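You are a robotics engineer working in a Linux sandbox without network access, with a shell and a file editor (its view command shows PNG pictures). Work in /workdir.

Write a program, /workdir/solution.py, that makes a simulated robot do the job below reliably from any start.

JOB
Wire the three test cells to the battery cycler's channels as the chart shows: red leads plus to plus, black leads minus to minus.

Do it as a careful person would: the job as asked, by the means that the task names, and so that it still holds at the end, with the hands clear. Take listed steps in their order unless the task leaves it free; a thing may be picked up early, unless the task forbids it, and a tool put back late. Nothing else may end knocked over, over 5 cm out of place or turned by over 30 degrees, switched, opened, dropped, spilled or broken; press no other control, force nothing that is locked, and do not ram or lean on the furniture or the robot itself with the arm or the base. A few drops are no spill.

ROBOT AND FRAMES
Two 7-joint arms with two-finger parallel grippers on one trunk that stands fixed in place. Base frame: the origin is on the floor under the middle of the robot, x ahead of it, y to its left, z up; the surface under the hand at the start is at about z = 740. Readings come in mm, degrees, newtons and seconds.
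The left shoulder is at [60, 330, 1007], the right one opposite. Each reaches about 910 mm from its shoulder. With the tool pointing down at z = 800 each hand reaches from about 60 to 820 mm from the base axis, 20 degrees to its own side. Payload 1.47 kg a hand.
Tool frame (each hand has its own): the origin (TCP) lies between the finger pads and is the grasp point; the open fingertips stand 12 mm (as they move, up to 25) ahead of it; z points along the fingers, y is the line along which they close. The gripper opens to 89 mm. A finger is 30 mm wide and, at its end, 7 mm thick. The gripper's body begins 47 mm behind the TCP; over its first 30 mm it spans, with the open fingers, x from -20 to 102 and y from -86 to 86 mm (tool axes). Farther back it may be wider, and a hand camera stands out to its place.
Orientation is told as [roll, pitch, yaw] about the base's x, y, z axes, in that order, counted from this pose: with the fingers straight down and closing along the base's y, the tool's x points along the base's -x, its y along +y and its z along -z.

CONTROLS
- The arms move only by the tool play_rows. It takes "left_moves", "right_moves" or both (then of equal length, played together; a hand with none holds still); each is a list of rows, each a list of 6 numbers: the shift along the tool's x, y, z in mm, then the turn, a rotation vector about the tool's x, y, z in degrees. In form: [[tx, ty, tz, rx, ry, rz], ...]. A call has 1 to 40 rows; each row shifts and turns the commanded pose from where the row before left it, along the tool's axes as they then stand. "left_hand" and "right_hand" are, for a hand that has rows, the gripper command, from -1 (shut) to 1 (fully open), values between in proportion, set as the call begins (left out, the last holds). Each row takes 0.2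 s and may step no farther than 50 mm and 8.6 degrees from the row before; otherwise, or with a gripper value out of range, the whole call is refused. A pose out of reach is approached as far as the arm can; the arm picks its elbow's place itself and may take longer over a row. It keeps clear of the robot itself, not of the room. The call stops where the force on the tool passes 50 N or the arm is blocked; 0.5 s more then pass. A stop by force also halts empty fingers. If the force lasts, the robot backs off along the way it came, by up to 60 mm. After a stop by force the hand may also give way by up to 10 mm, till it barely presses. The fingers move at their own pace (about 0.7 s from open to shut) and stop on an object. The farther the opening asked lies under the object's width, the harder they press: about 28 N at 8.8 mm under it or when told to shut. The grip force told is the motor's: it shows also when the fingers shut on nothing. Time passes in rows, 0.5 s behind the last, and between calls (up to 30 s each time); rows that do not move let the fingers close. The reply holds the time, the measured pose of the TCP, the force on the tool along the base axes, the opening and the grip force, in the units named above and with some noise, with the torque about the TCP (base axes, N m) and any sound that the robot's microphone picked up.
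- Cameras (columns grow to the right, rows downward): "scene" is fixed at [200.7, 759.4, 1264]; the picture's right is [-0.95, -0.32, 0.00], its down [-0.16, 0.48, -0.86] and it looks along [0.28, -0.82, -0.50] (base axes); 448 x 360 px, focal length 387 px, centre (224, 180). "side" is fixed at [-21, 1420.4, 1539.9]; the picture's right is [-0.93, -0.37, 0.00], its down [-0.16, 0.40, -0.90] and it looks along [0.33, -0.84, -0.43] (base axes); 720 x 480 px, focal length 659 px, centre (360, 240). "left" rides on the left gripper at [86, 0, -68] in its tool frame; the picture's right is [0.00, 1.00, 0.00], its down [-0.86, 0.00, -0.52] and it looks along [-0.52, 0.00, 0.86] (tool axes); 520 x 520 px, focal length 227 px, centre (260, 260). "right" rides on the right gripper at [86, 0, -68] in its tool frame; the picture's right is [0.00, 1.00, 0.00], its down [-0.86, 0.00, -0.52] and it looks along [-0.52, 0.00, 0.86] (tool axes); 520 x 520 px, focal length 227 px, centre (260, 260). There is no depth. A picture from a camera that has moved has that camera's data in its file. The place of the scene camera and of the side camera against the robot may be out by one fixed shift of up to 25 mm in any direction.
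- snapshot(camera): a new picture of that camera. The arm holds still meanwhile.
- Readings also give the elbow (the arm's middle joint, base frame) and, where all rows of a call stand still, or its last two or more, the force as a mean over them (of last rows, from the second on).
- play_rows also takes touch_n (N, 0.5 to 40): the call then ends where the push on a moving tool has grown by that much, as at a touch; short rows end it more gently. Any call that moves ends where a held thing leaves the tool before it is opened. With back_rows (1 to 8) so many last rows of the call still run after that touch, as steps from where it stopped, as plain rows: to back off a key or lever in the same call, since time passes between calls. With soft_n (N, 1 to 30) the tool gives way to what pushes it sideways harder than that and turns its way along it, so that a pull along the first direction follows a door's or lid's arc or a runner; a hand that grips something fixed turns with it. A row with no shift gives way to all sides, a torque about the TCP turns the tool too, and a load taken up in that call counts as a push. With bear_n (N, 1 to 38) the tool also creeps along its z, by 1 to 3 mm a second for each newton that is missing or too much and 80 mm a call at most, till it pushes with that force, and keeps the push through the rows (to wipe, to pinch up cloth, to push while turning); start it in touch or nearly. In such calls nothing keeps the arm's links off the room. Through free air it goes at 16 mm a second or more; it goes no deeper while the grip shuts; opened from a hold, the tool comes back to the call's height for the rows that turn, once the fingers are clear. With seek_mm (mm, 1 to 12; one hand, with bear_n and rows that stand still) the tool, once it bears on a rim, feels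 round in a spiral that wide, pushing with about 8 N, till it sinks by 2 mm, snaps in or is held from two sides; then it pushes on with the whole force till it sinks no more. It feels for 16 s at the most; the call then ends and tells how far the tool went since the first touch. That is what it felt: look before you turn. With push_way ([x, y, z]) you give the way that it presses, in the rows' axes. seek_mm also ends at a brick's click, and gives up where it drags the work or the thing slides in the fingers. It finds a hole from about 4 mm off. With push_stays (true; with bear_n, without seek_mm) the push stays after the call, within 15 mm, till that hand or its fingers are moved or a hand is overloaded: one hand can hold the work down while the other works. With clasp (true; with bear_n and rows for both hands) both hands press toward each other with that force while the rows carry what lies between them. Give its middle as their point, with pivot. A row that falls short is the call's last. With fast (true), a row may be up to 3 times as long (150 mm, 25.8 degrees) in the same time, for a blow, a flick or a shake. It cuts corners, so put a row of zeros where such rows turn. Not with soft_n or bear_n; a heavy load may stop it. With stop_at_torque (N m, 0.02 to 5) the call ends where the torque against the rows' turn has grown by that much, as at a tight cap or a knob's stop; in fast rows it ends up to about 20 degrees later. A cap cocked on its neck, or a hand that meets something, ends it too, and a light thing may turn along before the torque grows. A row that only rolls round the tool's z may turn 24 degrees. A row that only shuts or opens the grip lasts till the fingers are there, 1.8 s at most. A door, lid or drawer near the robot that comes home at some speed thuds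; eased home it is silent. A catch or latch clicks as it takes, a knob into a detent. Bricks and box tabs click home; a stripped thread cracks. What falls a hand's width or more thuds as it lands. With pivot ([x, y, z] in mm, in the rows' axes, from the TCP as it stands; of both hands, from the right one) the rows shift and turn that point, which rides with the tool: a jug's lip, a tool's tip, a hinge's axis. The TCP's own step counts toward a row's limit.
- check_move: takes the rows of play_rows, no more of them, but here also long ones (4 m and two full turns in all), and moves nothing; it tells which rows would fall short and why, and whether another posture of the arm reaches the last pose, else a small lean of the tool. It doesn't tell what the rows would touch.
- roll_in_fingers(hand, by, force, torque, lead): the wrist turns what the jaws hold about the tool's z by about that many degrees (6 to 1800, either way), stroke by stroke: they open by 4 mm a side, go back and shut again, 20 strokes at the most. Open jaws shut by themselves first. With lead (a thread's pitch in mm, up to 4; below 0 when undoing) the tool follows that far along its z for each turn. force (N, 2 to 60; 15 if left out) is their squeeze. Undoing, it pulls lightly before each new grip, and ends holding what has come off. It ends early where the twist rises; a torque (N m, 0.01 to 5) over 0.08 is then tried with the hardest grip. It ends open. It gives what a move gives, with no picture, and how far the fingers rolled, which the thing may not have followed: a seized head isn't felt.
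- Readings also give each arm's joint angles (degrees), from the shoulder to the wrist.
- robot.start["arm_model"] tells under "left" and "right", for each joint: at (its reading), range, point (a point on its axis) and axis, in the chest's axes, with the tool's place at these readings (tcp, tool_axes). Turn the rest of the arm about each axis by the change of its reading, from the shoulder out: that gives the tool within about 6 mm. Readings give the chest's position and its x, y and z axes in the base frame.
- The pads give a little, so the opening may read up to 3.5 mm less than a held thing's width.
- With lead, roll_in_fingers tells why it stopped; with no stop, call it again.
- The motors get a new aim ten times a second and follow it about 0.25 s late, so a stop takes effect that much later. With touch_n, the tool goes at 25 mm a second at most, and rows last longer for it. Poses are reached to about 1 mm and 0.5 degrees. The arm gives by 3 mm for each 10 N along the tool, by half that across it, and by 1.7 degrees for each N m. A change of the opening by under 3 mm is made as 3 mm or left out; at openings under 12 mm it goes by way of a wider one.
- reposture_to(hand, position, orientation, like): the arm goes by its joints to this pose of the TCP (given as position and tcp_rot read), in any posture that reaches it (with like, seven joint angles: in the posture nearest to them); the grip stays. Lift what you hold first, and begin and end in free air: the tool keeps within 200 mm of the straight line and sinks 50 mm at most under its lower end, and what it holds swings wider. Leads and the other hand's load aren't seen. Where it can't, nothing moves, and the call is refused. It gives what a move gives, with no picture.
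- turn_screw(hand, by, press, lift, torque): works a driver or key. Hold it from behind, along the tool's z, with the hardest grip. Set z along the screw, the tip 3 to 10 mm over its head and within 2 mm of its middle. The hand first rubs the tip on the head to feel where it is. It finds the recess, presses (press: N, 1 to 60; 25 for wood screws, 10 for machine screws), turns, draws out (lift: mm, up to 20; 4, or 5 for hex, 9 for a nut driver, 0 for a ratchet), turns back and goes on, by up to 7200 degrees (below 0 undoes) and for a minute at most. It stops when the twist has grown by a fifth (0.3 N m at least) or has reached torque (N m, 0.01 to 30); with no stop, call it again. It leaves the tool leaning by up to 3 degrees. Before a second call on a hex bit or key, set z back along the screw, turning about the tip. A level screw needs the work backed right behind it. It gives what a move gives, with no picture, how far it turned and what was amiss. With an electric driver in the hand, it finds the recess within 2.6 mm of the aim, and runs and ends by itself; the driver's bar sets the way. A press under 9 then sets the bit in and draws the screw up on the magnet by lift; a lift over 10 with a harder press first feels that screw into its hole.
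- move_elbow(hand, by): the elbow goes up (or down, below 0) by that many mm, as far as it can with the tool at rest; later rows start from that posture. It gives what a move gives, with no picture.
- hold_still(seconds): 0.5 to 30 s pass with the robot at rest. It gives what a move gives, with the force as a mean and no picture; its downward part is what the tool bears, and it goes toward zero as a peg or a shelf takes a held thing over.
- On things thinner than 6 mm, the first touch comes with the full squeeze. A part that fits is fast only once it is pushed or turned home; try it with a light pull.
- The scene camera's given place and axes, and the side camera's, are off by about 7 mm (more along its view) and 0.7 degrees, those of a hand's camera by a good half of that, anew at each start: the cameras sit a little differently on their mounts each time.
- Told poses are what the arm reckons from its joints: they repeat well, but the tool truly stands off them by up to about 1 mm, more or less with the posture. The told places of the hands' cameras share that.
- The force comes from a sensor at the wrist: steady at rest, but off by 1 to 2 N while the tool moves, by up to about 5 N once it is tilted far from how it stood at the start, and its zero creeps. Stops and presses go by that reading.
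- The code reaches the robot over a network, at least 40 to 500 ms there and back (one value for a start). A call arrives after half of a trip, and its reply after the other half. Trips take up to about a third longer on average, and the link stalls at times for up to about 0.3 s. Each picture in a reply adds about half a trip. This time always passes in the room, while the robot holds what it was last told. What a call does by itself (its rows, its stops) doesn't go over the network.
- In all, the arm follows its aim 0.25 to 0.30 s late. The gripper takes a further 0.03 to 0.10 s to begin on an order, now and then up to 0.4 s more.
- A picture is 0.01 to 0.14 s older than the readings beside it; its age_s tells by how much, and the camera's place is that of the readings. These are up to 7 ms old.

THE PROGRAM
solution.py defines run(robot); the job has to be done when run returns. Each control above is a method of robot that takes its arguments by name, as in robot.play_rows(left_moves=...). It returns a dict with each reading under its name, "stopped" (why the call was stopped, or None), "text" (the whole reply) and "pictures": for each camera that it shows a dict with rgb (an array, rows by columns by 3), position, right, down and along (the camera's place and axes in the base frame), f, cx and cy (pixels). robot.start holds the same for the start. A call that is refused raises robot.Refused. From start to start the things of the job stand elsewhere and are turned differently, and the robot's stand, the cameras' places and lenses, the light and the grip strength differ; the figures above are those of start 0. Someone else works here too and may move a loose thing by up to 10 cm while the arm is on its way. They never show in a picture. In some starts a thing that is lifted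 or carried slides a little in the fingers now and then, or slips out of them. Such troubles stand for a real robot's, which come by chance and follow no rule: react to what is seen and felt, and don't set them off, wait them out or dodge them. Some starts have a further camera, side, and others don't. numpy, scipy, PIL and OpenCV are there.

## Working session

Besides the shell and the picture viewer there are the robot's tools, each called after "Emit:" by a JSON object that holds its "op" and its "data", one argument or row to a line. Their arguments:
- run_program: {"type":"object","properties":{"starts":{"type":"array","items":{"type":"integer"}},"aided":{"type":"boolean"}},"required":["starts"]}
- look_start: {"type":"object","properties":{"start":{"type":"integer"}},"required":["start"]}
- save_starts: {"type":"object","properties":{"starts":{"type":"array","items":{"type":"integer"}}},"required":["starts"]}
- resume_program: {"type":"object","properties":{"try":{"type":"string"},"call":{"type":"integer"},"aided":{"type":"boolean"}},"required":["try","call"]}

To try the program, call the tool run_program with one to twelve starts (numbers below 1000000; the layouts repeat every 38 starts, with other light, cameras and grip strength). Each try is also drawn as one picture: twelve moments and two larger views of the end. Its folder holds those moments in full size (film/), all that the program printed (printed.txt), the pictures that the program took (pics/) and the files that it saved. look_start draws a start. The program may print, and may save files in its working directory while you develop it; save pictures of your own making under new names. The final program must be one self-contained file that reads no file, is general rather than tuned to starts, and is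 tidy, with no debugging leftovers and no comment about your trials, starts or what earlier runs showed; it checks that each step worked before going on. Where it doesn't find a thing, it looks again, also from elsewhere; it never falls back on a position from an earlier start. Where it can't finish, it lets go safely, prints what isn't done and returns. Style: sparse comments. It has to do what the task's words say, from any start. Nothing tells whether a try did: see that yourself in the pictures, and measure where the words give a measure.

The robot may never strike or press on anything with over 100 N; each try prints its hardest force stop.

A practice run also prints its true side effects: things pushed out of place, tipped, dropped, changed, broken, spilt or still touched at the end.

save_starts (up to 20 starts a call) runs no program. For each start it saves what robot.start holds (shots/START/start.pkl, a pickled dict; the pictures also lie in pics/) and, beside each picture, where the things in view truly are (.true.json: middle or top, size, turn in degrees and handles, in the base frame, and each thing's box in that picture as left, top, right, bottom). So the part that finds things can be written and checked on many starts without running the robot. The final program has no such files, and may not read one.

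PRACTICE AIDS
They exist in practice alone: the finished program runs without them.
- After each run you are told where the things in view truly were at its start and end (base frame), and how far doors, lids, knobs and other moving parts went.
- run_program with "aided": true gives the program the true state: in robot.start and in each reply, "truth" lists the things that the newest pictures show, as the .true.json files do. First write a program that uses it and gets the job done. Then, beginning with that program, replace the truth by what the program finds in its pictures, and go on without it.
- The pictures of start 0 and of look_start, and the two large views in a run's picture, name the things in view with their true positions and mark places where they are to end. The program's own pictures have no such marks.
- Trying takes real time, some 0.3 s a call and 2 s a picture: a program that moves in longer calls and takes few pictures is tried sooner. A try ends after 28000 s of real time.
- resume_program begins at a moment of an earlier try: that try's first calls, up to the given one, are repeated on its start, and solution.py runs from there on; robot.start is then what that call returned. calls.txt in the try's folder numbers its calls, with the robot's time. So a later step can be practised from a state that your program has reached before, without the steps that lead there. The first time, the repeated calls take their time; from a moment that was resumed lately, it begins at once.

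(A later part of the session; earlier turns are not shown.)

```bash
cd /workdir && cat dev/p5_job.py
```

```text
# ---------------------------------------------------------------- the job

class Job:
    def __init__(self, robot):
        self.arms = [Arm(robot, "left"), Arm(robot, "right")]
        self.panels, self.leads, self.wiring = None, [], []
        self.expected, self.sightings, self.shown = {}, [], []
        self.resting_pose = None

    @property
    def sockets(self):
        return [socket for lead in self.leads for socket in lead.sockets]

    @property
    def filled(self):
        return [socket for socket in self.sockets if socket.plug]

    @property
    def loose(self):
        return [plug for lead in self.leads for plug in lead.loose]

    def use(self, arm):
        if arm is not self.arm:
            self.arm.go_home()
            self.arm = arm
        return arm

    def arm_for(self, place):
        """The arm in use if it reaches this far, else the nearer one."""
        return self.arm if self.arm.stretch(place) < ARM_REACH else min(self.arms, key=lambda arm: arm.stretch(place))

    # ------------------------------------------------------------ looking

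    def find_boxes(self):
        for place, pitch in (([380, 0, 1040], -15), ([330, 40, 1060], -22), ([400, -40, 1090], -15), ([330, 0, 980], -25)):
            self.arm.travel(place, [0, pitch, 0])
            if panels := find_panels(self.arm.look()):
                return panels
        raise Trouble("the cycler and the two cell holders weren't found")

    def calibrate_camera(self):
        arm = self.arm
        panels = [self.panels[1 - arm.sign], self.panels[1]]
        middle = (panels[0].pose[:3] + panels[1].pose[:3]) / 2
        poses = [((-110, 0, 90), (0, -30, 0)), ((-90, 60, 70), (0, -10, -25)), ((-90, -60, 70), (0, -10, 25)),
                 ((-70, 0, 75), (20, 0, 0)), ((-70, 0, 75), (-20, 0, 0))]
        arm.travel([380, 0, 1040], [0, -15, 0])
        views = [arm.look()]
        for shift in (0, -25):
            for offset, angles in poses:
                arm.travel(middle + offset + [shift, shift * arm.sign, 0], angles)
                views.append(arm.look())
            if calibrate(arm.camera, views, panels) < 0.5:
                return
        raise Trouble(f"the sockets couldn't be measured with the {arm.side} camera")

    def read_wiring(self):
        arm, cycler = self.arm, self.panels[1]
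        arm.rise(1000)
        for ahead, left, z in ((60, 0, 1020), (40, 70, 1020), (40, -70, 1020), (20, 0, 960), (90, 0, 1050)):
            arm.travel([cycler.pose[0] + ahead, cycler.pose[1] + left, z], [0, -50, 0])
            rows = read_chart(arm.look(), cycler)
            if len(rows) == len(dict(rows)) == len({channel for _, channel in rows}) == 3:
                return rows
        raise Trouble("the chart couldn't be read")

    def lookouts(self, backs):
        """Places over the table from which to look for plugs, at these distances before the boxes."""
        cycler = self.panels[1]
        for back, arm, aside in itertools.product(backs, self.arms, (60, 210, 360, 510)):
            face = np.interp(aside, [100, 260], [cycler.pose[0], self.panels[1 - arm.sign].pose[0]])
            yield arm, np.array([face - back, cycler.pose[1] + arm.sign * aside, LOOKOUT_Z])

    def look_down(self, arm, place, yaw=0.0):
        self.use(arm)
        for turn, inward in ((0, 0), (20, 0), (40, 30), (40, 70)):
            if arm.travel(place - inward * heading(90 * arm.sign), down(yaw + arm.sign * turn), OPENING):
                break
        return TableMap(arm.look(), self.panels)

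    def survey(self):
        for arm in self.arms:
            arm.go_home()
            arm.room = max(arm.room, table_end(arm.look(), arm.sign))
        note('room', *[arm.room for arm in self.arms]) #DBG
        self.panels = self.find_boxes()
        seen = []
        for arm in self.arms:
            self.use(arm)
            self.calibrate_camera()
            self.wiring = self.wiring or self.read_wiring()
            seen += [plug for taker, place in self.lookouts([85]) if taker is arm for plug in self.look_down(arm, place).plugs()]
        for back in (45.0, 170.0, 250.0, None):
            plugs = {colour: distinct(p for p in seen if p.colour == colour and p.score > 0.7)[:6] for colour in (RED, BLACK)}
            if all(len(found) == 6 for found in plugs.values()):
                break
            if back is None:
                raise Trouble("not all of the six leads were found")
            seen += [plug for lookout in self.lookouts([back]) for plug in self.look_down(*lookout).plugs()]
        for pole, (colour, sign) in enumerate(((RED, "+"), (BLACK, "-"))):
            links = []
            for cell, channel in self.wiring:
                holder, place = divmod(CELLS.index(cell), 2)
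                links.append([Socket(self.panels[2 * holder], 2 * place + pole, f"cell {cell} {sign}"),
                              Socket(self.panels[1], 2 * CHANNELS.index(channel) + pole, f"CH {channel} {sign}")])
            links.sort(key=lambda link: link[0].point()[1] + link[1].point()[1])
            self.leads += [Lead(pair, link) for pair, link in zip(pair_up(plugs[colour]), links)]
        for plug in self.loose:
            self.expect(plug, 15)

    def expect(self, plug, slack):
        """Notes that a plug should lie within about `slack` of its place, and that other plugs may have stirred."""
        self.expected.update({other: (other.centre, other.yaw, 15) for other in self.shown})
        self.expected[plug] = (plug.centre, plug.yaw, slack)
        self.sightings, self.shown = [], []

    def track(self, table):
        """Matches the loose plugs with all that has shown since anything was moved; returns those in this map."""
        def oddness(plug, sighting):
            centre, _, slack = self.expected[plug]
            return 1.5 * np.log1p((gap(centre, sighting.centre) / slack) ** 2) + 2 * np.log(slack)

        found = [new for new in table.plugs()
                 if new.score > 0.5 or any(old.colour == new.colour and gap(old.centre, new.centre) < 15 for old in self.loose)]
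        self.sightings = found + [old for old in self.sightings
                                  if not table.shows(old) and all(gap(old.centre, new.centre) > 12 for new in found)]
        matches = {}
        for colour in (RED, BLACK):
            known, seen = ([plug for plug in plugs if plug.colour == colour] for plugs in (self.loose, self.sightings))
            costs = np.reshape([oddness(*pair) for pair in itertools.product(known, seen)], (len(known), len(seen)))
            matches.update({known[i]: seen[j] for i, j in zip(*linear_sum_assignment(costs))})
        for plug in self.loose:
            if plug in matches and gap(plug.centre, matches[plug].centre) > 20: note('moved', plug.colour, plug.centre, matches[plug].centre, matches[plug].yaw, matches[plug].score * 100) #DBG
            plug.centre, plug.yaw = (matches[plug].centre, matches[plug].yaw) if plug in matches else self.expected[plug][:2]
        self.shown = list(matches)
        return [plug for plug in matches if matches[plug] in found]

    def missing(self, plug):
        """The plug until it has shown; then, if it has strayed, those near it that it might be mistaken for."""
        if plug not in self.shown:
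            return [plug]
        strayed = gap(plug.centre, self.expected[plug][0]) > 25
        return [other for other in self.loose if strayed and other not in self.shown and other.lead is not plug.lead
                and other.colour == plug.colour and gap(other.centre, plug.centre) < 200]

    def hover(self, plug, ahead=40.0, left=0.0):
        arm = self.arm_for(plug.point(ahead / 2))
        yaw = arm.sign * np.clip(arm.sign * plug.yaw, -15, 40)
        place = plug.centre + ahead * heading(yaw) + left * heading(yaw + 90)
        return self.look_down(arm, at_height(place, HOVER_Z), yaw)

    def search(self, plug):
        """Maps from round where the plug was last seen, then from ever farther off."""
        for aside in ((20, 70), (20, -70), (-50, 0), (85, 0)):
            yield self.hover(plug, *aside)
        for arm, place in sorted(self.lookouts([50, 160, 270]), key=lambda lookout: gap(lookout[1], plug.centre)):
            yield self.look_down(arm, place)

    def locate(self, plug):
        """A map from over the plug, wherever it has got to."""
        searches = {other: self.search(other) for other in self.loose}
        for _ in range(4):
            aimed, table = plug.centre, self.hover(plug)
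            here = self.track(table)
            while (missing := self.missing(plug)) and (further := next(searches[missing[0]], None)):
                table, here = further, self.track(further)
            if plug not in self.shown:
                break
            if plug in here and gap(plug.centre, aimed) < 30:
                return table
        raise Lost(f"a {plug.colour} plug wasn't found")

    def find_boxes_again(self):
        for panel, found in zip(self.panels, self.find_boxes()):
            if np.linalg.norm(found.pose[:2] - panel.pose[:2]) > 12 or abs(found.yaw - panel.yaw) > 5:
                panel.pose = found.pose
        for panel in self.panels:
            refit(panel, self.face_view(panel), range(panel.count))

    def face_view(self, panel):
        place = at_height(panel.point(0, 0, 60), LOOKOUT_Z)
        self.use(self.arm_for(place)).travel(place, down(panel.yaw))
        return self.arm.look()

    # ------------------------------------------------------------ picking up

    def hand_fits(self, place, yaw):
        """Whether the finger links and the camera stay off the boxes with the fingers on the table here."""
        outline = np.array([[22, 0], [22, 68], [22, -68], [-15, 68], [-15, -68], [-90, 20], [-90, -20]])
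        points = place + outline @ [heading(yaw), heading(yaw + 90)]
        return not any(panel.covers(points, 2.0).any() for panel in self.panels)

    def way_down(self, arm, hold):
        return [(at_height(hold.place, z), down(arm.wrist_yaw(hold.yaw))) for z in (HOVER_Z, GRASP_Z)]

    def way_in(self, pose, socket):
        """The poses by which a plug that is held at this pose goes into a socket."""
        stops = ((55, CARRY_Z), (55, SOCKET_Z + 20), (12, SOCKET_Z + 20))
        return [(at_height(pose[0], CARRY_Z), pose[1])] + [(at_height(socket.point(out), z), down(socket.panel.yaw)) for out, z in stops]

    def take(self, hold):
        """Lowers the open fingers and shuts them; returns the pin's tip in the tool frame, or None without a clean hold."""
        arm, angles = self.arm, down(self.arm.wrist_yaw(hold.yaw))
        self.expect(hold.plug, 20)
        arm.move(at_height(hold.place, CARRY_Z - 20), angles, via=[at_height(hold.place, HOVER_Z)], width=hold.opening)
        arm.relax()
        for _ in range(2):
            arm.move(at_height(hold.place, GRASP_Z - (1 if hold.arc else 0)), angles, touch_n=4.0)
            say(arm, 'down') #DBG
            if arm.position[2] < GRASP_Z + 1.8:
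                break
        # Fingertips that have come down on a cord still reach a barrel, but not another cord.
        if arm.position[2] > GRASP_Z + (1.8 if hold.arc else 3.5):
            return None
        self.resting_pose = (at_height(arm.aim, GRASP_Z), angles)
        arm.grip(0)
        say(arm, 'held') #DBG
        if not 1.5 < arm.width < BARREL_WIDTH + 1.5:
            return None
        return np.array([-PIN_TIP - (hold.plug.centre - arm.position) @ heading(hold.yaw), 0.0, arm.position[2] - PLUG_Z])

    def holds_barrel(self):
        return abs(self.arm.width - BARREL_WIDTH) < 1.0

    def draw_cost(self, table, taker, hold, goal, turn, after):
        grip, shares = after.point(-GRIP_BACK), np.linspace(0.2, 1, 5)
        way = hold.place + shares[:, None] * (goal - hold.place)
        if not all(self.hand_fits(place, hold.yaw + share * turn) for place, share in zip(way, shares)):
            return np.inf
        cost = gap(goal, hold.place) / 4 + table.overlap(way, hold.yaw, (-16, 16, 17)).mean() / 4
        cost += sum(table.overlap(grip, after.yaw, area, unseen=1.0) for area in ((-16, 16, 19), PIN_LANE)) / (4 if hold.arc else 1)
        cost += table.overlap(grip, after.yaw, (-30, 50, 32)) / 6 + abs(after.yaw) / 2
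        cost += 200 * (not self.hand_fits(after.point(30), after.yaw))
        cost += 10 * max(taker.stretch(grip) - ARM_REACH + 25, 0)
        for socket in hold.plug.lead.sockets:
            cost += 3 * max(gap(goal, socket.point(44)) + hold.arc - CORD_LENGTH + 20, 0) * bool(socket.plug)
        face = min(panel.pose[0] for panel in self.panels)
        return cost + 3 * max(face - 240 - grip[0], face - 330 - goal[0], 0)

    def plan_draw(self, plug, table, taker):
        """The best (hold, goal, turn, plug afterwards) to draw a plug to a clear place where `taker` can pick it up."""
        arm, plans = self.arm, []
        spots = [(plug.point(ahead), plug.yaw, 0.0) for ahead in (-GRIP_BACK, -11, 6, 16, 24, -17, -24)]
        spots += [(point, yaw, BOOT_END + TRACE_STEP * i) for i, (point, yaw) in enumerate(table.cord(plug), 1)][2:-3:2]
        holds = [Hold(plug, place, along, skew, arc) for place, along, arc in spots for skew in (0, 20, -20, 40, -40, 180)]
        costs = {hold: hold.drawback + hold.blockage(table) for hold in holds if self.hand_fits(hold.place, hold.yaw)}
        for hold in sorted(costs, key=costs.get):
            if plans and costs[hold] > min(cost for cost, *_ in plans) + 10:
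                break
            if any(hold.place is other.place for _, other, *_ in plans) or arm.foresee(*self.way_down(arm, hold)) is None:
                continue
            draws = [(costs[hold] + self.draw_cost(table, taker, hold, *draw), hold, *draw) for draw in hold.draws()]
            plans += sorted(draws, key=lambda plan: plan[0])[:12:3]
        for cost, hold, goal, turn, after in sorted(plans, key=lambda plan: plan[0]):
            way = self.way_down(arm, hold)
            if cost < np.inf and arm.reaches(*way, (at_height(goal, GRASP_Z), way[-1][1] + down(turn))):
                note('SHIFT', plug.colour, plug.centre, plug.yaw, 'hold', hold.place, hold.yaw, hold.opening, hold.arc, float(hold.blockage(table)), 'goal', goal, turn, float(cost), 'after', after.centre); keep(table, plug, hold, goal, after) #DBG
                return hold, goal, turn, after
        raise Trouble(f"a {plug.colour} plug can't be reached")

    def draw(self, hold, goal, turn, after):
        """Draws what the fingers hold over the table; returns whether it got to the goal."""
        arm, plug = self.arm, hold.plug
        arm.move(at_height(arm.aim, GRASP_Z + 7), touch_n=GUARD)
        arrived = arm.move(at_height(goal, arm.aim[2]), down(arm.wrist_yaw(hold.yaw) + turn), touch_n=GUARD)
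        say(arm, 'drawn') #DBG
        share = gap(arm.aim, hold.place) / gap(goal, hold.place)
        plug.centre, plug.yaw = plug.centre + share * (after.centre - plug.centre), after.yaw
        self.expect(plug, 60 if hold.arc else 25)
        self.resting_pose = (at_height(arm.aim, GRASP_Z), arm.aim_angles)
        return arrived

    def let_go(self):
        """Sets down whatever the hand holds, opens it and lifts it clear."""
        arm = self.arm
        if self.resting_pose and arm.width > 1.5:
            position, angles = self.resting_pose
            if gap(arm.aim, position) > 5:
                arm.move(at_height(arm.aim, np.clip(CARRY_Z, arm.aim[2], arm.aim[2] + 45)), touch_n=GUARD)
                arm.move(at_height(position, arm.aim[2]), angles, touch_n=2 * GUARD)
            arm.move(at_height(arm.aim, position[2] + 0.5), touch_n=4.0)
        self.resting_pose = None
        arm.grip(max(OPENING + 2, arm.width))
        arm.rise(HOVER_Z)
        arm.grip(FULLY_OPEN)  # sheds any cord that hangs on a pad

    def takers(self, plug, socket):
        """The arms that reach a socket, the one that is handier for this plug first."""
        def effort(arm):
            return max(arm.stretch([socket.point(20), plug.centre])) + 4 * max(-arm.sign * plug.yaw - 20, 0)

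        arms = [arm for arm in self.arms if arm.foresee(*self.way_in(arm.home, socket), from_home=True) is not None]
        if not arms:
            raise Trouble(f"{socket.name} is out of reach")
        return sorted(arms, key=effort)

    def square_hold(self, plug, socket, table):
        """A hold from which the plug can go straight to its socket, with the arm for it in use, or None."""
        holds = [Hold(plug, plug.point(-back), plug.yaw, skew) for back in (GRIP_BACK, 11) for skew in (0, 15, -15)]
        in_lane = table.overlap(holds[0].place, plug.yaw, PIN_LANE)
        note('at', plug.colour, plug.centre, plug.yaw, 'blocked', float(holds[0].blockage(table)), float(in_lane)) #DBG
        for arm, hold in itertools.product(self.takers(plug, socket), holds):
            way = self.way_down(arm, hold)
            way += self.way_in(way[-1], socket)
            if hold.blockage(table) + in_lane < 10 and self.hand_fits(hold.place, hold.yaw):
                if arm.foresee(*way) is not None and self.use(arm).reaches(*way):
                    return hold
        return None

    def pick_up(self, plug, socket):
        """Takes the plug by its barrel, clear of other cords; returns its pin's tip in the tool frame."""
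        others = [other for other in self.loose if other is not plug]
        for _ in range(7):
            taker = self.takers(plug, socket)[0]
            self.use(taker if taker.stretch(plug.centre) < ARM_REACH else self.arm_for(plug.centre))
            table = self.locate(plug)
            table.mark_clutter(plug, others, self.filled)
            if hold := self.square_hold(plug, socket, table):
                tip = self.take(hold)
                if tip is not None and self.holds_barrel():
                    return tip
                say(self.arm, 'BAD GRIP') #DBG
            else:
                point, yaw = (table.cord(plug) or [(plug.point(-80), plug.yaw)])[-1]
                table.extend(self.hover(Plug(plug.colour, point, yaw), ahead=20))
                table.mark_clutter(plug, others, self.filled)
                hold, *draw = self.plan_draw(plug, table, taker)
                tip = self.take(hold)
                if tip is not None and self.draw(hold, *draw) and hold.suits_plugging() and self.holds_barrel():
                    if self.arm.reaches(*self.way_in(self.resting_pose, socket)):
                        return tip
            plug.tried.append(hold.place)
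            self.let_go()
        raise Trouble(f"a {plug.colour} plug couldn't be got clear of the cords")

    # ------------------------------------------------------------ plugging in

    def carry(self, plug, position, angles=None, via=()):
        arm = self.arm
        arrived = arm.move(position, angles, via, touch_n=GUARD)
        if not arrived: say(arm, 'carry stop') #DBG
        if abs(arm.width - BARREL_WIDTH) > 1.5 or "left the" in (arm.reply["stopped"] or ""):
            if arm.width < 1.5:
                plug.centre, plug.yaw = at_height(arm.position, PLUG_Z), wrap(arm.angles[2])
                self.expect(plug, 60)
            raise Trouble(f"a {plug.colour} plug slipped")
        if not arrived:
            raise Trouble(f"a {plug.colour} lead caught on something")

    def plug_in(self, plug, socket, tip):
        arm, panel = self.arm, socket.panel
        square, nudge = down(panel.yaw), np.zeros(3)

        def tool_at(depth):
            return socket.point(-depth) + AIM_HIGH * UP + nudge - tool_axes(*square) @ tip

        def depth():
            return (arm.position + arm.axes @ tip - socket.point()) @ heading(panel.yaw)

        self.carry(plug, at_height(arm.aim, CARRY_Z))
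        self.carry(plug, tool_at(-8), square, via=[at_height(tool_at(-18), CARRY_Z), tool_at(-16)])
        bore = find_bore(arm.look(), panel, socket.index)
        if bore is None:
            self.let_go()
            if socket.failures % 2:
                self.find_boxes_again()
            raise Trouble(f"{socket.name} didn't show ahead of the pin")
        note('bore', bore - socket.point(), 'tip', tip) #DBG
        panel.pose[:2] += (bore - socket.point())[:2]
        arm.relax()
        # A first miss is mostly a plug that has slid in the fingers, which needs a new grip rather than a new aim.
        for left, up in ((0, 0), (0, 1.5), (1.5, 0), (-1.5, 0), (0, -1.8))[:5 if socket.failures > 1 else 1]:
            nudge = left * heading(panel.yaw + 90) + up * UP
            arm.move(tool_at(-5.5), square, step=3.0)
            arm.move(tool_at(9), square, step=3.0, touch_n=11.0)
            say(arm, 'in %.1f' % depth()) #DBG
            if entered := depth() > 4.5:
                break
        snapped = "snap" in arm.reply["text"]
        for target in (24, 27, 30, 33) if entered else ():
            free = arm.move(tool_at(target), square, step=3.0, touch_n=24.0)
            snapped |= "snap" in arm.reply["text"]
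            push = -arm.read("contact_force") @ heading(panel.yaw)
            say(arm, 'push %d %.1f' % (target, depth())) #DBG
            if snapped and (push > 10 or not free):
                arm.move(arm.position, arm.angles)
                self.resting_pose, socket.plug = None, plug
                self.let_go()
                return
            if push > 26 or not free:
                break
        arm.move(tool_at(-14), square, step=5.0)
        arm.look() #DBG
        raise Trouble(f"a plug didn't go home in {socket.name}")

    def wire(self):
        while step := next_step(self.leads):
            plug, socket = step
            for _ in range(3):
                note('=====', plug.colour, plug.centre, '->', socket.name, self.arm.reply['time_s']) #DBG
                try:
                    self.plug_in(plug, socket, self.pick_up(plug, socket))
                    break
                except Trouble as trouble:
                    print(f"Trouble with {socket.name}: {trouble}.")
                    note('TROUBLE', trouble) #DBG
                    self.let_go()
                    socket.failures += 3 if isinstance(trouble, Lost) else 1
                    if socket.failures >= MAX_FAILURES or isinstance(trouble, Lost):
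                        break
            for other_end in plug.lead.loose if socket.plug else ():
                self.expect(other_end, 40)
                with contextlib.suppress(Lost):
                    self.locate(other_end)

    def inspect(self):
        """Looks at every socket again; returns whether all that were filled still are."""
        emptied = []
        for panel in sorted(self.panels, key=lambda panel: self.arm.stretch(panel.pose[:3])):
            view = self.face_view(panel)
            emptied += [socket for socket in self.filled if socket.panel is panel and looks_empty(view, panel, socket.index)]
        for socket in emptied:
            print(f"The plug has come out of {socket.name}.")
            socket.plug.centre = at_height(socket.point(60), PLUG_Z)
            self.expect(socket.plug, 80)
            socket.plug = None
        return not emptied


def run(robot):
    job = Job(robot)
    try:
        job.survey()
        note(job.wiring, *[p.pose for p in job.panels], *[a.camera.correction for a in job.arms]) #DBG
        for _ in range(3):
            job.wire()
            if job.inspect():
                break
        undone = [socket.name for socket in job.sockets if not socket.plug]
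        print(f"Not done: no plug in {', '.join(undone)}." if undone else "All three cells are wired.")
    except (Trouble, robot.Refused) as trouble:
        print(f"Not done: {trouble}.")
        job.let_go()
    finally: dump([p.pose for p in job.panels or []]) #DBG
    final(job) #DBG
    job.arm.go_home()
```

```bash
cd /workdir && cat dev/p1_vision.py && cat dev/p4_plan.py
```

```text
"""Wires the test cells to the cycler's channels as the chart shows.

Lengths are in mm, angles in degrees, forces in N; places are in the base frame.
"""
import contextlib
import itertools

import cv2
import numpy as np
from scipy import ndimage
from scipy.optimize import least_squares, linear_sum_assignment
from scipy.spatial.transform import Rotation

UP = np.array([0.0, 0.0, 1.0])
TABLE_Z = 740.0
SOCKET_Z = 790.0
SOCKET_PITCH = 38.0
DISC_RADIUS = 9.4
RING_RADIUS = 2.85
PLUG_Z = TABLE_Z + 6.5
FINGERTIP_ROW = 288
CHART_LEAN = np.radians(30.0)
RED, BLACK = "red", "black"

BARREL_WIDTH = 12.7
PIN_TIP = 35.0
CORD_LENGTH = 450.0
GRIP_BACK = 4.0
BOOT_END = 27.0
TRACE_STEP = 5.0
PIN_LANE = (18, 42, 9)

GRASP_Z = TABLE_Z + 26.2
CARRY_Z = TABLE_Z + 110.0
HOVER_Z = TABLE_Z + 140.0
LOOKOUT_Z = TABLE_Z + 190.0
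ARM_REACH = 700.0
OPENING = 20.0
FULLY_OPEN = 89.0
GUARD = 6.0
AIM_HIGH = 0.7
MAX_FAILURES = 6

# The left arm's resting pose; the right arm's is its mirror image, with the same joint angles.
HOME_PLACE, HOME_YAW = np.array([540.0, 400.0, 960.0]), 40.0
HOME_JOINTS = np.array([-86.0, 27.0, 88.0, 114.0, -29.0, 68.0, -127.0])


def heading(yaw):
    return np.array([np.cos(np.radians(yaw)), np.sin(np.radians(yaw)), 0.0])


def yaw_of(vector):
    return float(np.degrees(np.arctan2(vector[1], vector[0])))


def wrap(angle):
    return (angle + 180.0) % 360.0 - 180.0


def tool_axes(roll=0.0, pitch=0.0, yaw=0.0):
    return Rotation.from_euler("xyz", [roll, pitch, yaw], degrees=True).as_matrix() @ np.diag([-1.0, 1.0, -1.0])


def turned(rotation_vector):
    return Rotation.from_rotvec(rotation_vector, degrees=True).as_matrix()


def redness(rgb):
    return (rgb[..., 0] - rgb[..., 1:].max(-1)) / (rgb.max(-1) + 10.0)


def warmth(rgb):
    return np.log((rgb[..., 0] + 5.0) / (rgb[..., 2] + 5.0))


class Camera:
    """Where a hand's camera sits in the tool frame: as told, plus a measured correction."""

    def __init__(self, picture, position, axes):
        self.offset = axes.T @ (picture["position"] - position)
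        told = axes.T @ np.column_stack([picture["right"], picture["down"], picture["along"]])
        self.axes = Rotation.from_matrix(told).as_matrix()
        self.f = picture["f"]
        self.centre = np.array([picture["cx"], picture["cy"]]) - 0.5
        self.correction = np.zeros(6)

    def mount(self):
        return self.offset + self.axes @ self.correction[:3], self.axes @ turned(self.correction[3:])


class View:
    """A hand camera's picture, with the tool's pose and opening when it was taken."""

    def __init__(self, rgb, camera, position, axes, width):
        self.rgb = np.asarray(rgb, np.float32)
        self.camera, self.position, self.axes, self.width = camera, position, axes, width

    def eye(self):
        offset, axes = self.camera.mount()
        return self.position + self.axes @ offset, self.axes @ axes

    def project(self, points):
        origin, axes = self.eye()
        local = (np.asarray(points) - origin) @ axes
        return self.camera.f * local[..., :2] / np.maximum(local[..., 2:], 1e-3) + self.camera.centre

    def sample(self, points, image=None, outside=np.nan):
        image = self.rgb if image is None else image
        uv = np.clip(self.project(points), -9.0, 9999.0).astype(np.float32)
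        flat = uv.reshape(-1, 2)
        padded = np.pad(flat, ((0, -len(flat) % 1024), (0, 0))).reshape(-1, 1024, 2)
        values = cv2.remap(image, padded, None, cv2.INTER_LINEAR, borderValue=(outside,) * 4)
        return values.reshape(-1, *image.shape[2:])[:len(flat)].reshape(uv.shape[:-1] + image.shape[2:])


# ---------------------------------------------------------------- sockets

class Panel:
    """A box's row of sockets: plus, minus, plus, ... from the left; yaw points into the box."""

    def __init__(self, count, pose):
        self.count, self.pose = count, np.array(pose, float)

    @property
    def yaw(self):
        return self.pose[3]

    def point(self, right, up=0.0, out=0.0):
        right, up, out = (np.asarray(a, float)[..., None] for a in (right, up, out))
        return self.pose[:3] + right * heading(self.yaw - 90) + up * UP - out * heading(self.yaw)

    def offset(self, index):
        return (index - (self.count - 1) / 2) * SOCKET_PITCH

    def socket(self, index):
        return self.point(self.offset(index))

    def covers(self, points, margin=0.0):
        """Whether places lie within the box, or behind it."""
        offsets = points - self.pose[:3]
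        half_width = self.count * SOCKET_PITCH / 2 + 20.0
        return (offsets @ heading(self.yaw) > -margin) & (np.abs(offsets @ heading(self.yaw + 90)) < half_width + margin)


def disc_scores(view, centres, yaw):
    """How much each place looks like the middle of a red, and of a black, disc on a light face."""
    turn = np.radians([0, 50, 130, 180, 225, 270, 315])
    ring = np.cos(turn)[:, None] * heading(yaw - 90) + np.sin(turn)[:, None] * UP
    inner = view.sample(centres[..., None, :] + 0.65 * DISC_RADIUS * ring)
    outer = view.sample(centres[..., None, :] + 1.4 * DISC_RADIUS * ring)
    contrast = (outer[..., 1] - inner[..., 1]) / (outer[..., 1].mean(-1, keepdims=True) + 10.0)
    score = np.nan_to_num((contrast.mean(-1) + contrast.min(-1)) / 2).clip(0)
    red = np.nan_to_num(redness(inner).mean(-1) / 0.3).clip(0, 1)
    return score * red, score * (1 - red)


def find_panels(view):
    """The left holder, the cycler and the right holder, or None unless all three show."""
    step, corner = 2.0, np.array([400.0, -650.0])
    xs, ys = np.meshgrid(np.arange(corner[0], 850, step), np.arange(corner[1], 650, step), indexing="ij")
    maps = disc_scores(view, np.dstack([xs, ys, np.full_like(xs, SOCKET_Z)]), 0.0)
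    maps = [ndimage.grey_dilation(m, size=3) for m in maps]
    peaks = np.argwhere((maps[0] == ndimage.maximum_filter(maps[0], 9)) & (maps[0] > 0.15))
    seeds = peaks[np.argsort(-maps[0][tuple(peaks.T)])[:400]] * step + corner
    panels = []
    for count in (8, 4, 4):
        best = (0.0, None)
        for yaw, scale, first in itertools.product(range(-36, 37, 2), (0.96, 0.98, 1.0, 1.02, 1.04), (0, 2)):
            along = (np.arange(count) - first) * SOCKET_PITCH * scale
            places = seeds[:, None] + along[:, None] * heading(yaw - 90)[:2]
            cells = ((places - corner) / step).T
            score = np.mean([ndimage.map_coordinates(maps[i % 2], cells[:, i], order=1) for i in range(count)], 0)
            if len(score) and score.max() > best[0]:
                best = (score.max(), [*places[score.argmax()].mean(0), SOCKET_Z, yaw])
        if best[0] < 0.25:
            return None
        panels.append(Panel(count, best[1]))
        across = (np.dstack([xs, ys]) - panels[-1].pose[:2]) @ heading(panels[-1].yaw - 90)[:2]
        for m in maps:
            m[np.abs(across) < (count + 1) * SOCKET_PITCH / 2] = 0
    panels.sort(key=lambda p: -p.pose[1])
    return panels if panels[1].count == 8 else None


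def measure_socket(view, panel, index, reach):
    """The pixel of a socket's middle, from its disc's rim, or None if too little of it shows."""
    centre = np.array([panel.offset(index), 0.0])
    sight = view.eye()[0] - panel.socket(index)
    distance = np.linalg.norm(sight)
    if distance > 480 or -sight @ heading(panel.yaw) < 0.35 * distance:
        return None
    if reach > 2:
        right, up = np.meshgrid(*[np.arange(-reach, reach + 0.1, 1.0)] * 2)
        score = disc_scores(view, panel.point(centre[0] + right, up), panel.yaw)[index % 2]
        score = cv2.GaussianBlur(score, (0, 0), 1.5)
        if score.max() < 0.2:
            return None
        centre += [right.flat[score.argmax()], up.flat[score.argmax()]]
    turn = np.linspace(0, 2 * np.pi, 48, endpoint=False)
    rays = np.column_stack([np.cos(turn), np.sin(turn)])
    radii = DISC_RADIUS + np.arange(-3.5, 3.51, 0.25)
    for _ in range(3):
        spots = centre + rays[:, None] * radii[:, None]
        colours = view.sample(panel.point(spots[..., 0], spots[..., 1]))
        green = colours[..., 1]
        inner, outer = green[:, :5].mean(1), green[:, -5:].mean(1)
        light = np.percentile(np.nan_to_num(outer), 75)
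        good = (outer > 0.8 * light) & (inner < 0.7 * outer)
        good &= (redness(colours[:, :5]).mean(1) > 0.2) == (index % 2 == 0)
        if good.sum() < 28:
            return None
        share = (outer[good, None] - green[good]) / (outer - inner)[good, None]
        rim = radii[0] - 0.125 + 0.25 * share.sum(1) - DISC_RADIUS
        design = np.column_stack([rays[good], np.ones(good.sum())])
        keep = np.ones(len(rim), bool)
        for limit in (1.5, 0.8, 0.5):
            fit = np.linalg.lstsq(design[keep], rim[keep], rcond=None)[0]
            keep = np.abs(rim - design @ fit) < limit
            if keep.sum() < 26:
                return None
        centre = centre + fit[:2]
    if abs(fit[2]) > 1.2:
        return None
    return view.project(panel.point(*centre))


def socket_sightings(views, panels, reach):
    sightings = []
    for view, panel in itertools.product(views, panels):
        found = {i: measure_socket(view, panel, i, reach) for i in range(panel.count)}
        found = {i: uv for i, uv in found.items() if uv is not None}
        if found:
            sightings.append((view, panel, np.array(list(found)), np.array(list(found.values()))))
    return sightings


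def calibrate(camera, views, panels):
    """Fits the camera's mount and the panels to the sockets seen; returns the median miss in pixels."""
    prior = np.concatenate([np.zeros(6)] + [p.pose for p in panels])
    spread = np.array([5, 5, 10, 0.5, 0.5, 0.5] + [30, 30, 0.5, 10] * len(panels))

    def misses(x):
        camera.correction = x[:6].copy()
        for k, panel in enumerate(panels):
            panel.pose = x[6 + 4 * k:10 + 4 * k].copy()
        pixels = [(view.project(panel.socket(i)) - uv).ravel() for view, panel, i, uv in sightings]
        return np.concatenate(pixels + [0.15 * (x - prior) / spread])

    x = prior.copy()
    x[:6] = camera.correction
    for reach in (16, 8, 0):
        sightings = socket_sightings(views, panels, reach)
        if sum(len(s[2]) for s in sightings) < 12:
            return np.inf
        x = least_squares(misses, x, loss="soft_l1", f_scale=0.3, x_scale=spread).x
        left = misses(x)[:-len(x)]
    return float(np.median(np.abs(left)))


def refit(panel, view, indices):
    """Corrects a panel's place from these of its sockets; returns the ones that showed."""
    prior = panel.pose.copy()

    def misses(x):
        panel.pose = prior + [x[0], x[1], 0.0, x[2]]
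        pixels = view.project(panel.socket(np.array(list(found)))) - list(found.values())
        return np.r_[pixels.ravel(), 0.3 * x / [10.0, 10.0, 1.0]]

    for reach in (12, 0):
        found = {i: measure_socket(view, panel, i, reach) for i in indices}
        found = {i: uv for i, uv in found.items() if uv is not None}
        if not found or np.abs(misses(least_squares(misses, np.zeros(3), loss="soft_l1", f_scale=0.5).x)).max() > 2:
            panel.pose = prior
            return []
    return list(found)


def find_bore(view, panel, index):
    """Where a socket is, from a close view of its metal ring, or None unless that shows near its place."""
    turn = np.radians(np.arange(0, 360, 22.5))
    rays = np.cos(turn)[:, None] * heading(panel.yaw - 90) + np.sin(turn)[:, None] * UP
    right, out = np.meshgrid(*[np.arange(-8, 8.1, 0.2)] * 2)
    centres = panel.point(panel.offset(index) + right, 0.0, out)
    hole, ring, disc = (view.sample(centres[..., None, :] + (RING_RADIUS + more) * rays, outside=0) for more in (-1.4, 0, 1.5))
    score = np.log((ring[..., 1] + 5) / (np.maximum(hole, disc)[..., 1] + 5)).clip(-0.2, 0.5).mean(-1)
    best = score > score.max() - 0.03
    if score.max() > 0.22 and (redness(disc[best]).mean() > 0.2) == (index % 2 == 0):
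        return centres[best].mean(0)
    return None


def looks_empty(view, panel, index):
    """Whether the light face shows where the barrel of a plug in this socket would hide it."""
    middle, beside = (view.sample(panel.point(panel.offset(index) + np.c_[aside], 0.0, np.arange(8, 13)))[..., 1]
                      for aside in (np.arange(-5, 6), [-14, 14]))
    return np.percentile(middle, 35) > 0.76 * np.percentile(beside, 75)


def table_end(view, sign):
    """How far to the left (sign 1) or right (-1) the table top shows; a wall may stand just beyond."""
    xs, ys = np.meshgrid(np.arange(300, 800, 5.0), np.arange(250, 1000, 5.0))
    points = np.dstack([xs, sign * ys, np.full_like(xs, TABLE_Z)])
    tint = warmth(view.sample(points))
    below = np.linalg.norm((points - view.eye()[0])[..., :2], axis=-1) < 90
    bare = np.abs(tint - np.nanmedian(tint[below])) < 0.12
    return ys[bare.sum(1) >= 12, 0].max(initial=0.0)


# ---------------------------------------------------------------- leads and their order

class Socket:
    def __init__(self, panel, index, name):
        self.panel, self.index, self.name = panel, index, name
        self.plug, self.failures = None, 0

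    def point(self, out=0.0):
        return self.panel.point(self.panel.offset(self.index), 0.0, out)


class Lead:
    """Two plugs on one cord, and the two sockets that they are to join."""

    def __init__(self, plugs, sockets):
        self.plugs = sorted(plugs, key=lambda plug: plug.centre[1])
        self.sockets = sorted(sockets, key=lambda socket: socket.point()[1])
        self.bend = np.mean([plug.point(-CORD_LENGTH / 2) for plug in plugs], 0)
        for plug in plugs:
            plug.lead = self

    @property
    def loose(self):
        return [plug for plug in self.plugs if all(socket.plug is not plug for socket in self.sockets)]

    def cord_after(self, socket, other_end):
        """Roughly how the cord will run once one plug is in this socket; other_end is a plug or a socket."""
        near = socket.point([44, 95])
        far = other_end.point([95, 44] if isinstance(other_end, Socket) else [-78, -BOOT_END])
        bends = np.linspace((near[1] + far[0]) / 2, self.bend, 20)
        lengths = np.linalg.norm(bends - near[1], axis=1) + np.linalg.norm(bends - far[0], axis=1)
        corners = [*near, bends[np.abs(lengths + 102 - CORD_LENGTH).argmin()], *far]
        return np.concatenate([np.linspace(a, b, 12) for a, b in zip(corners, corners[1:])])[:, :2]

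    def step_costs(self, plug, socket, second, plugs):
        """The effort of putting the first or second end in, and the risk to each of these plugs if it lies loose then."""
        i, j = self.plugs.index(plug), self.sockets.index(socket)
        other, crossed = self.plugs[1 - i], i != j
        centres = np.array([each.centre[:2] for each in plugs])
        cord = self.cord_after(socket, self.sockets[1 - j] if second else other)
        gaps = np.linalg.norm(centres[:, None] - cord, axis=2)
        gaps[plugs.index(other), len(cord) // 2:] = np.inf
        risks, effort = 1 / (1 + (gaps.min(1) / 28) ** 4), gap(socket.point(17), plug.centre) / 600
        if second:
            # A cord that is pulled nearly straight sweeps the table, the more so with a loop from crossed ends.
            right, left = (each.point(60)[1] for each in self.sockets)
            between = (np.minimum(centres[:, 1] - right, left - centres[:, 1]) / 30 + 0.5).clip(0, 1)
            risks += between * 2 * ((left - right) / CORD_LENGTH) ** 2 * (1 + crossed)
        else:
            effort += max(gap(socket.point(17), other.centre) - 150, 0) / 60 + 0.3 * crossed
        return effort, dict(zip(plugs, risks))


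def pair_up(plugs):
    """Splits plugs of one colour into the pairs that lie closest side by side."""
    def cost(order):
        return sum(np.linalg.norm(a.point([0, -60]) - b.point([0, -60])) for a, b in zip(order[::2], order[1::2]))

    best = min(itertools.permutations(plugs), key=cost)
    return sorted(zip(best[::2], best[1::2]), key=lambda pair: pair[0].centre[1] + pair[1].centre[1])


def next_step(leads):
    """The (plug, socket) to join next, so that as few cords as possible come to lie over loose plugs or sweep them along."""
    plugs = [plug for lead in leads for plug in lead.plugs]
    steps = [(plug, socket, (other, opposite), second, *lead.step_costs(plug, socket, second, plugs))
             for lead in leads for plug, other in itertools.permutations(lead.plugs)
             for socket, opposite in itertools.permutations(lead.sockets) for second in (False, True)]
    done = frozenset((socket.plug, socket) for lead in leads for socket in lead.sockets if socket.plug)
    beam, choice = {done: (0.0, None)}, None
    while beam:
        choice, following = min(beam.values(), key=lambda entry: entry[0])[1], {}
        for state, (cost, first) in beam.items():
            used = {thing for pair in state for thing in pair}
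            for plug, socket, mate, second, effort, risks in steps:
                if plug in used or socket in used or socket.failures >= MAX_FAILURES or (mate in state) != second:
                    continue
                total = cost + effort + sum(risk for other, risk in risks.items() if other not in used and other is not plug)
                total += 0.0 if first else 5.0 * (socket.failures // 3)
                if total < following.get(state | {(plug, socket)}, (np.inf,))[0]:
                    following[state | {(plug, socket)}] = (total, first or (plug, socket))
        beam = dict(sorted(following.items(), key=lambda item: item[1][0])[:400])
    return choice
```

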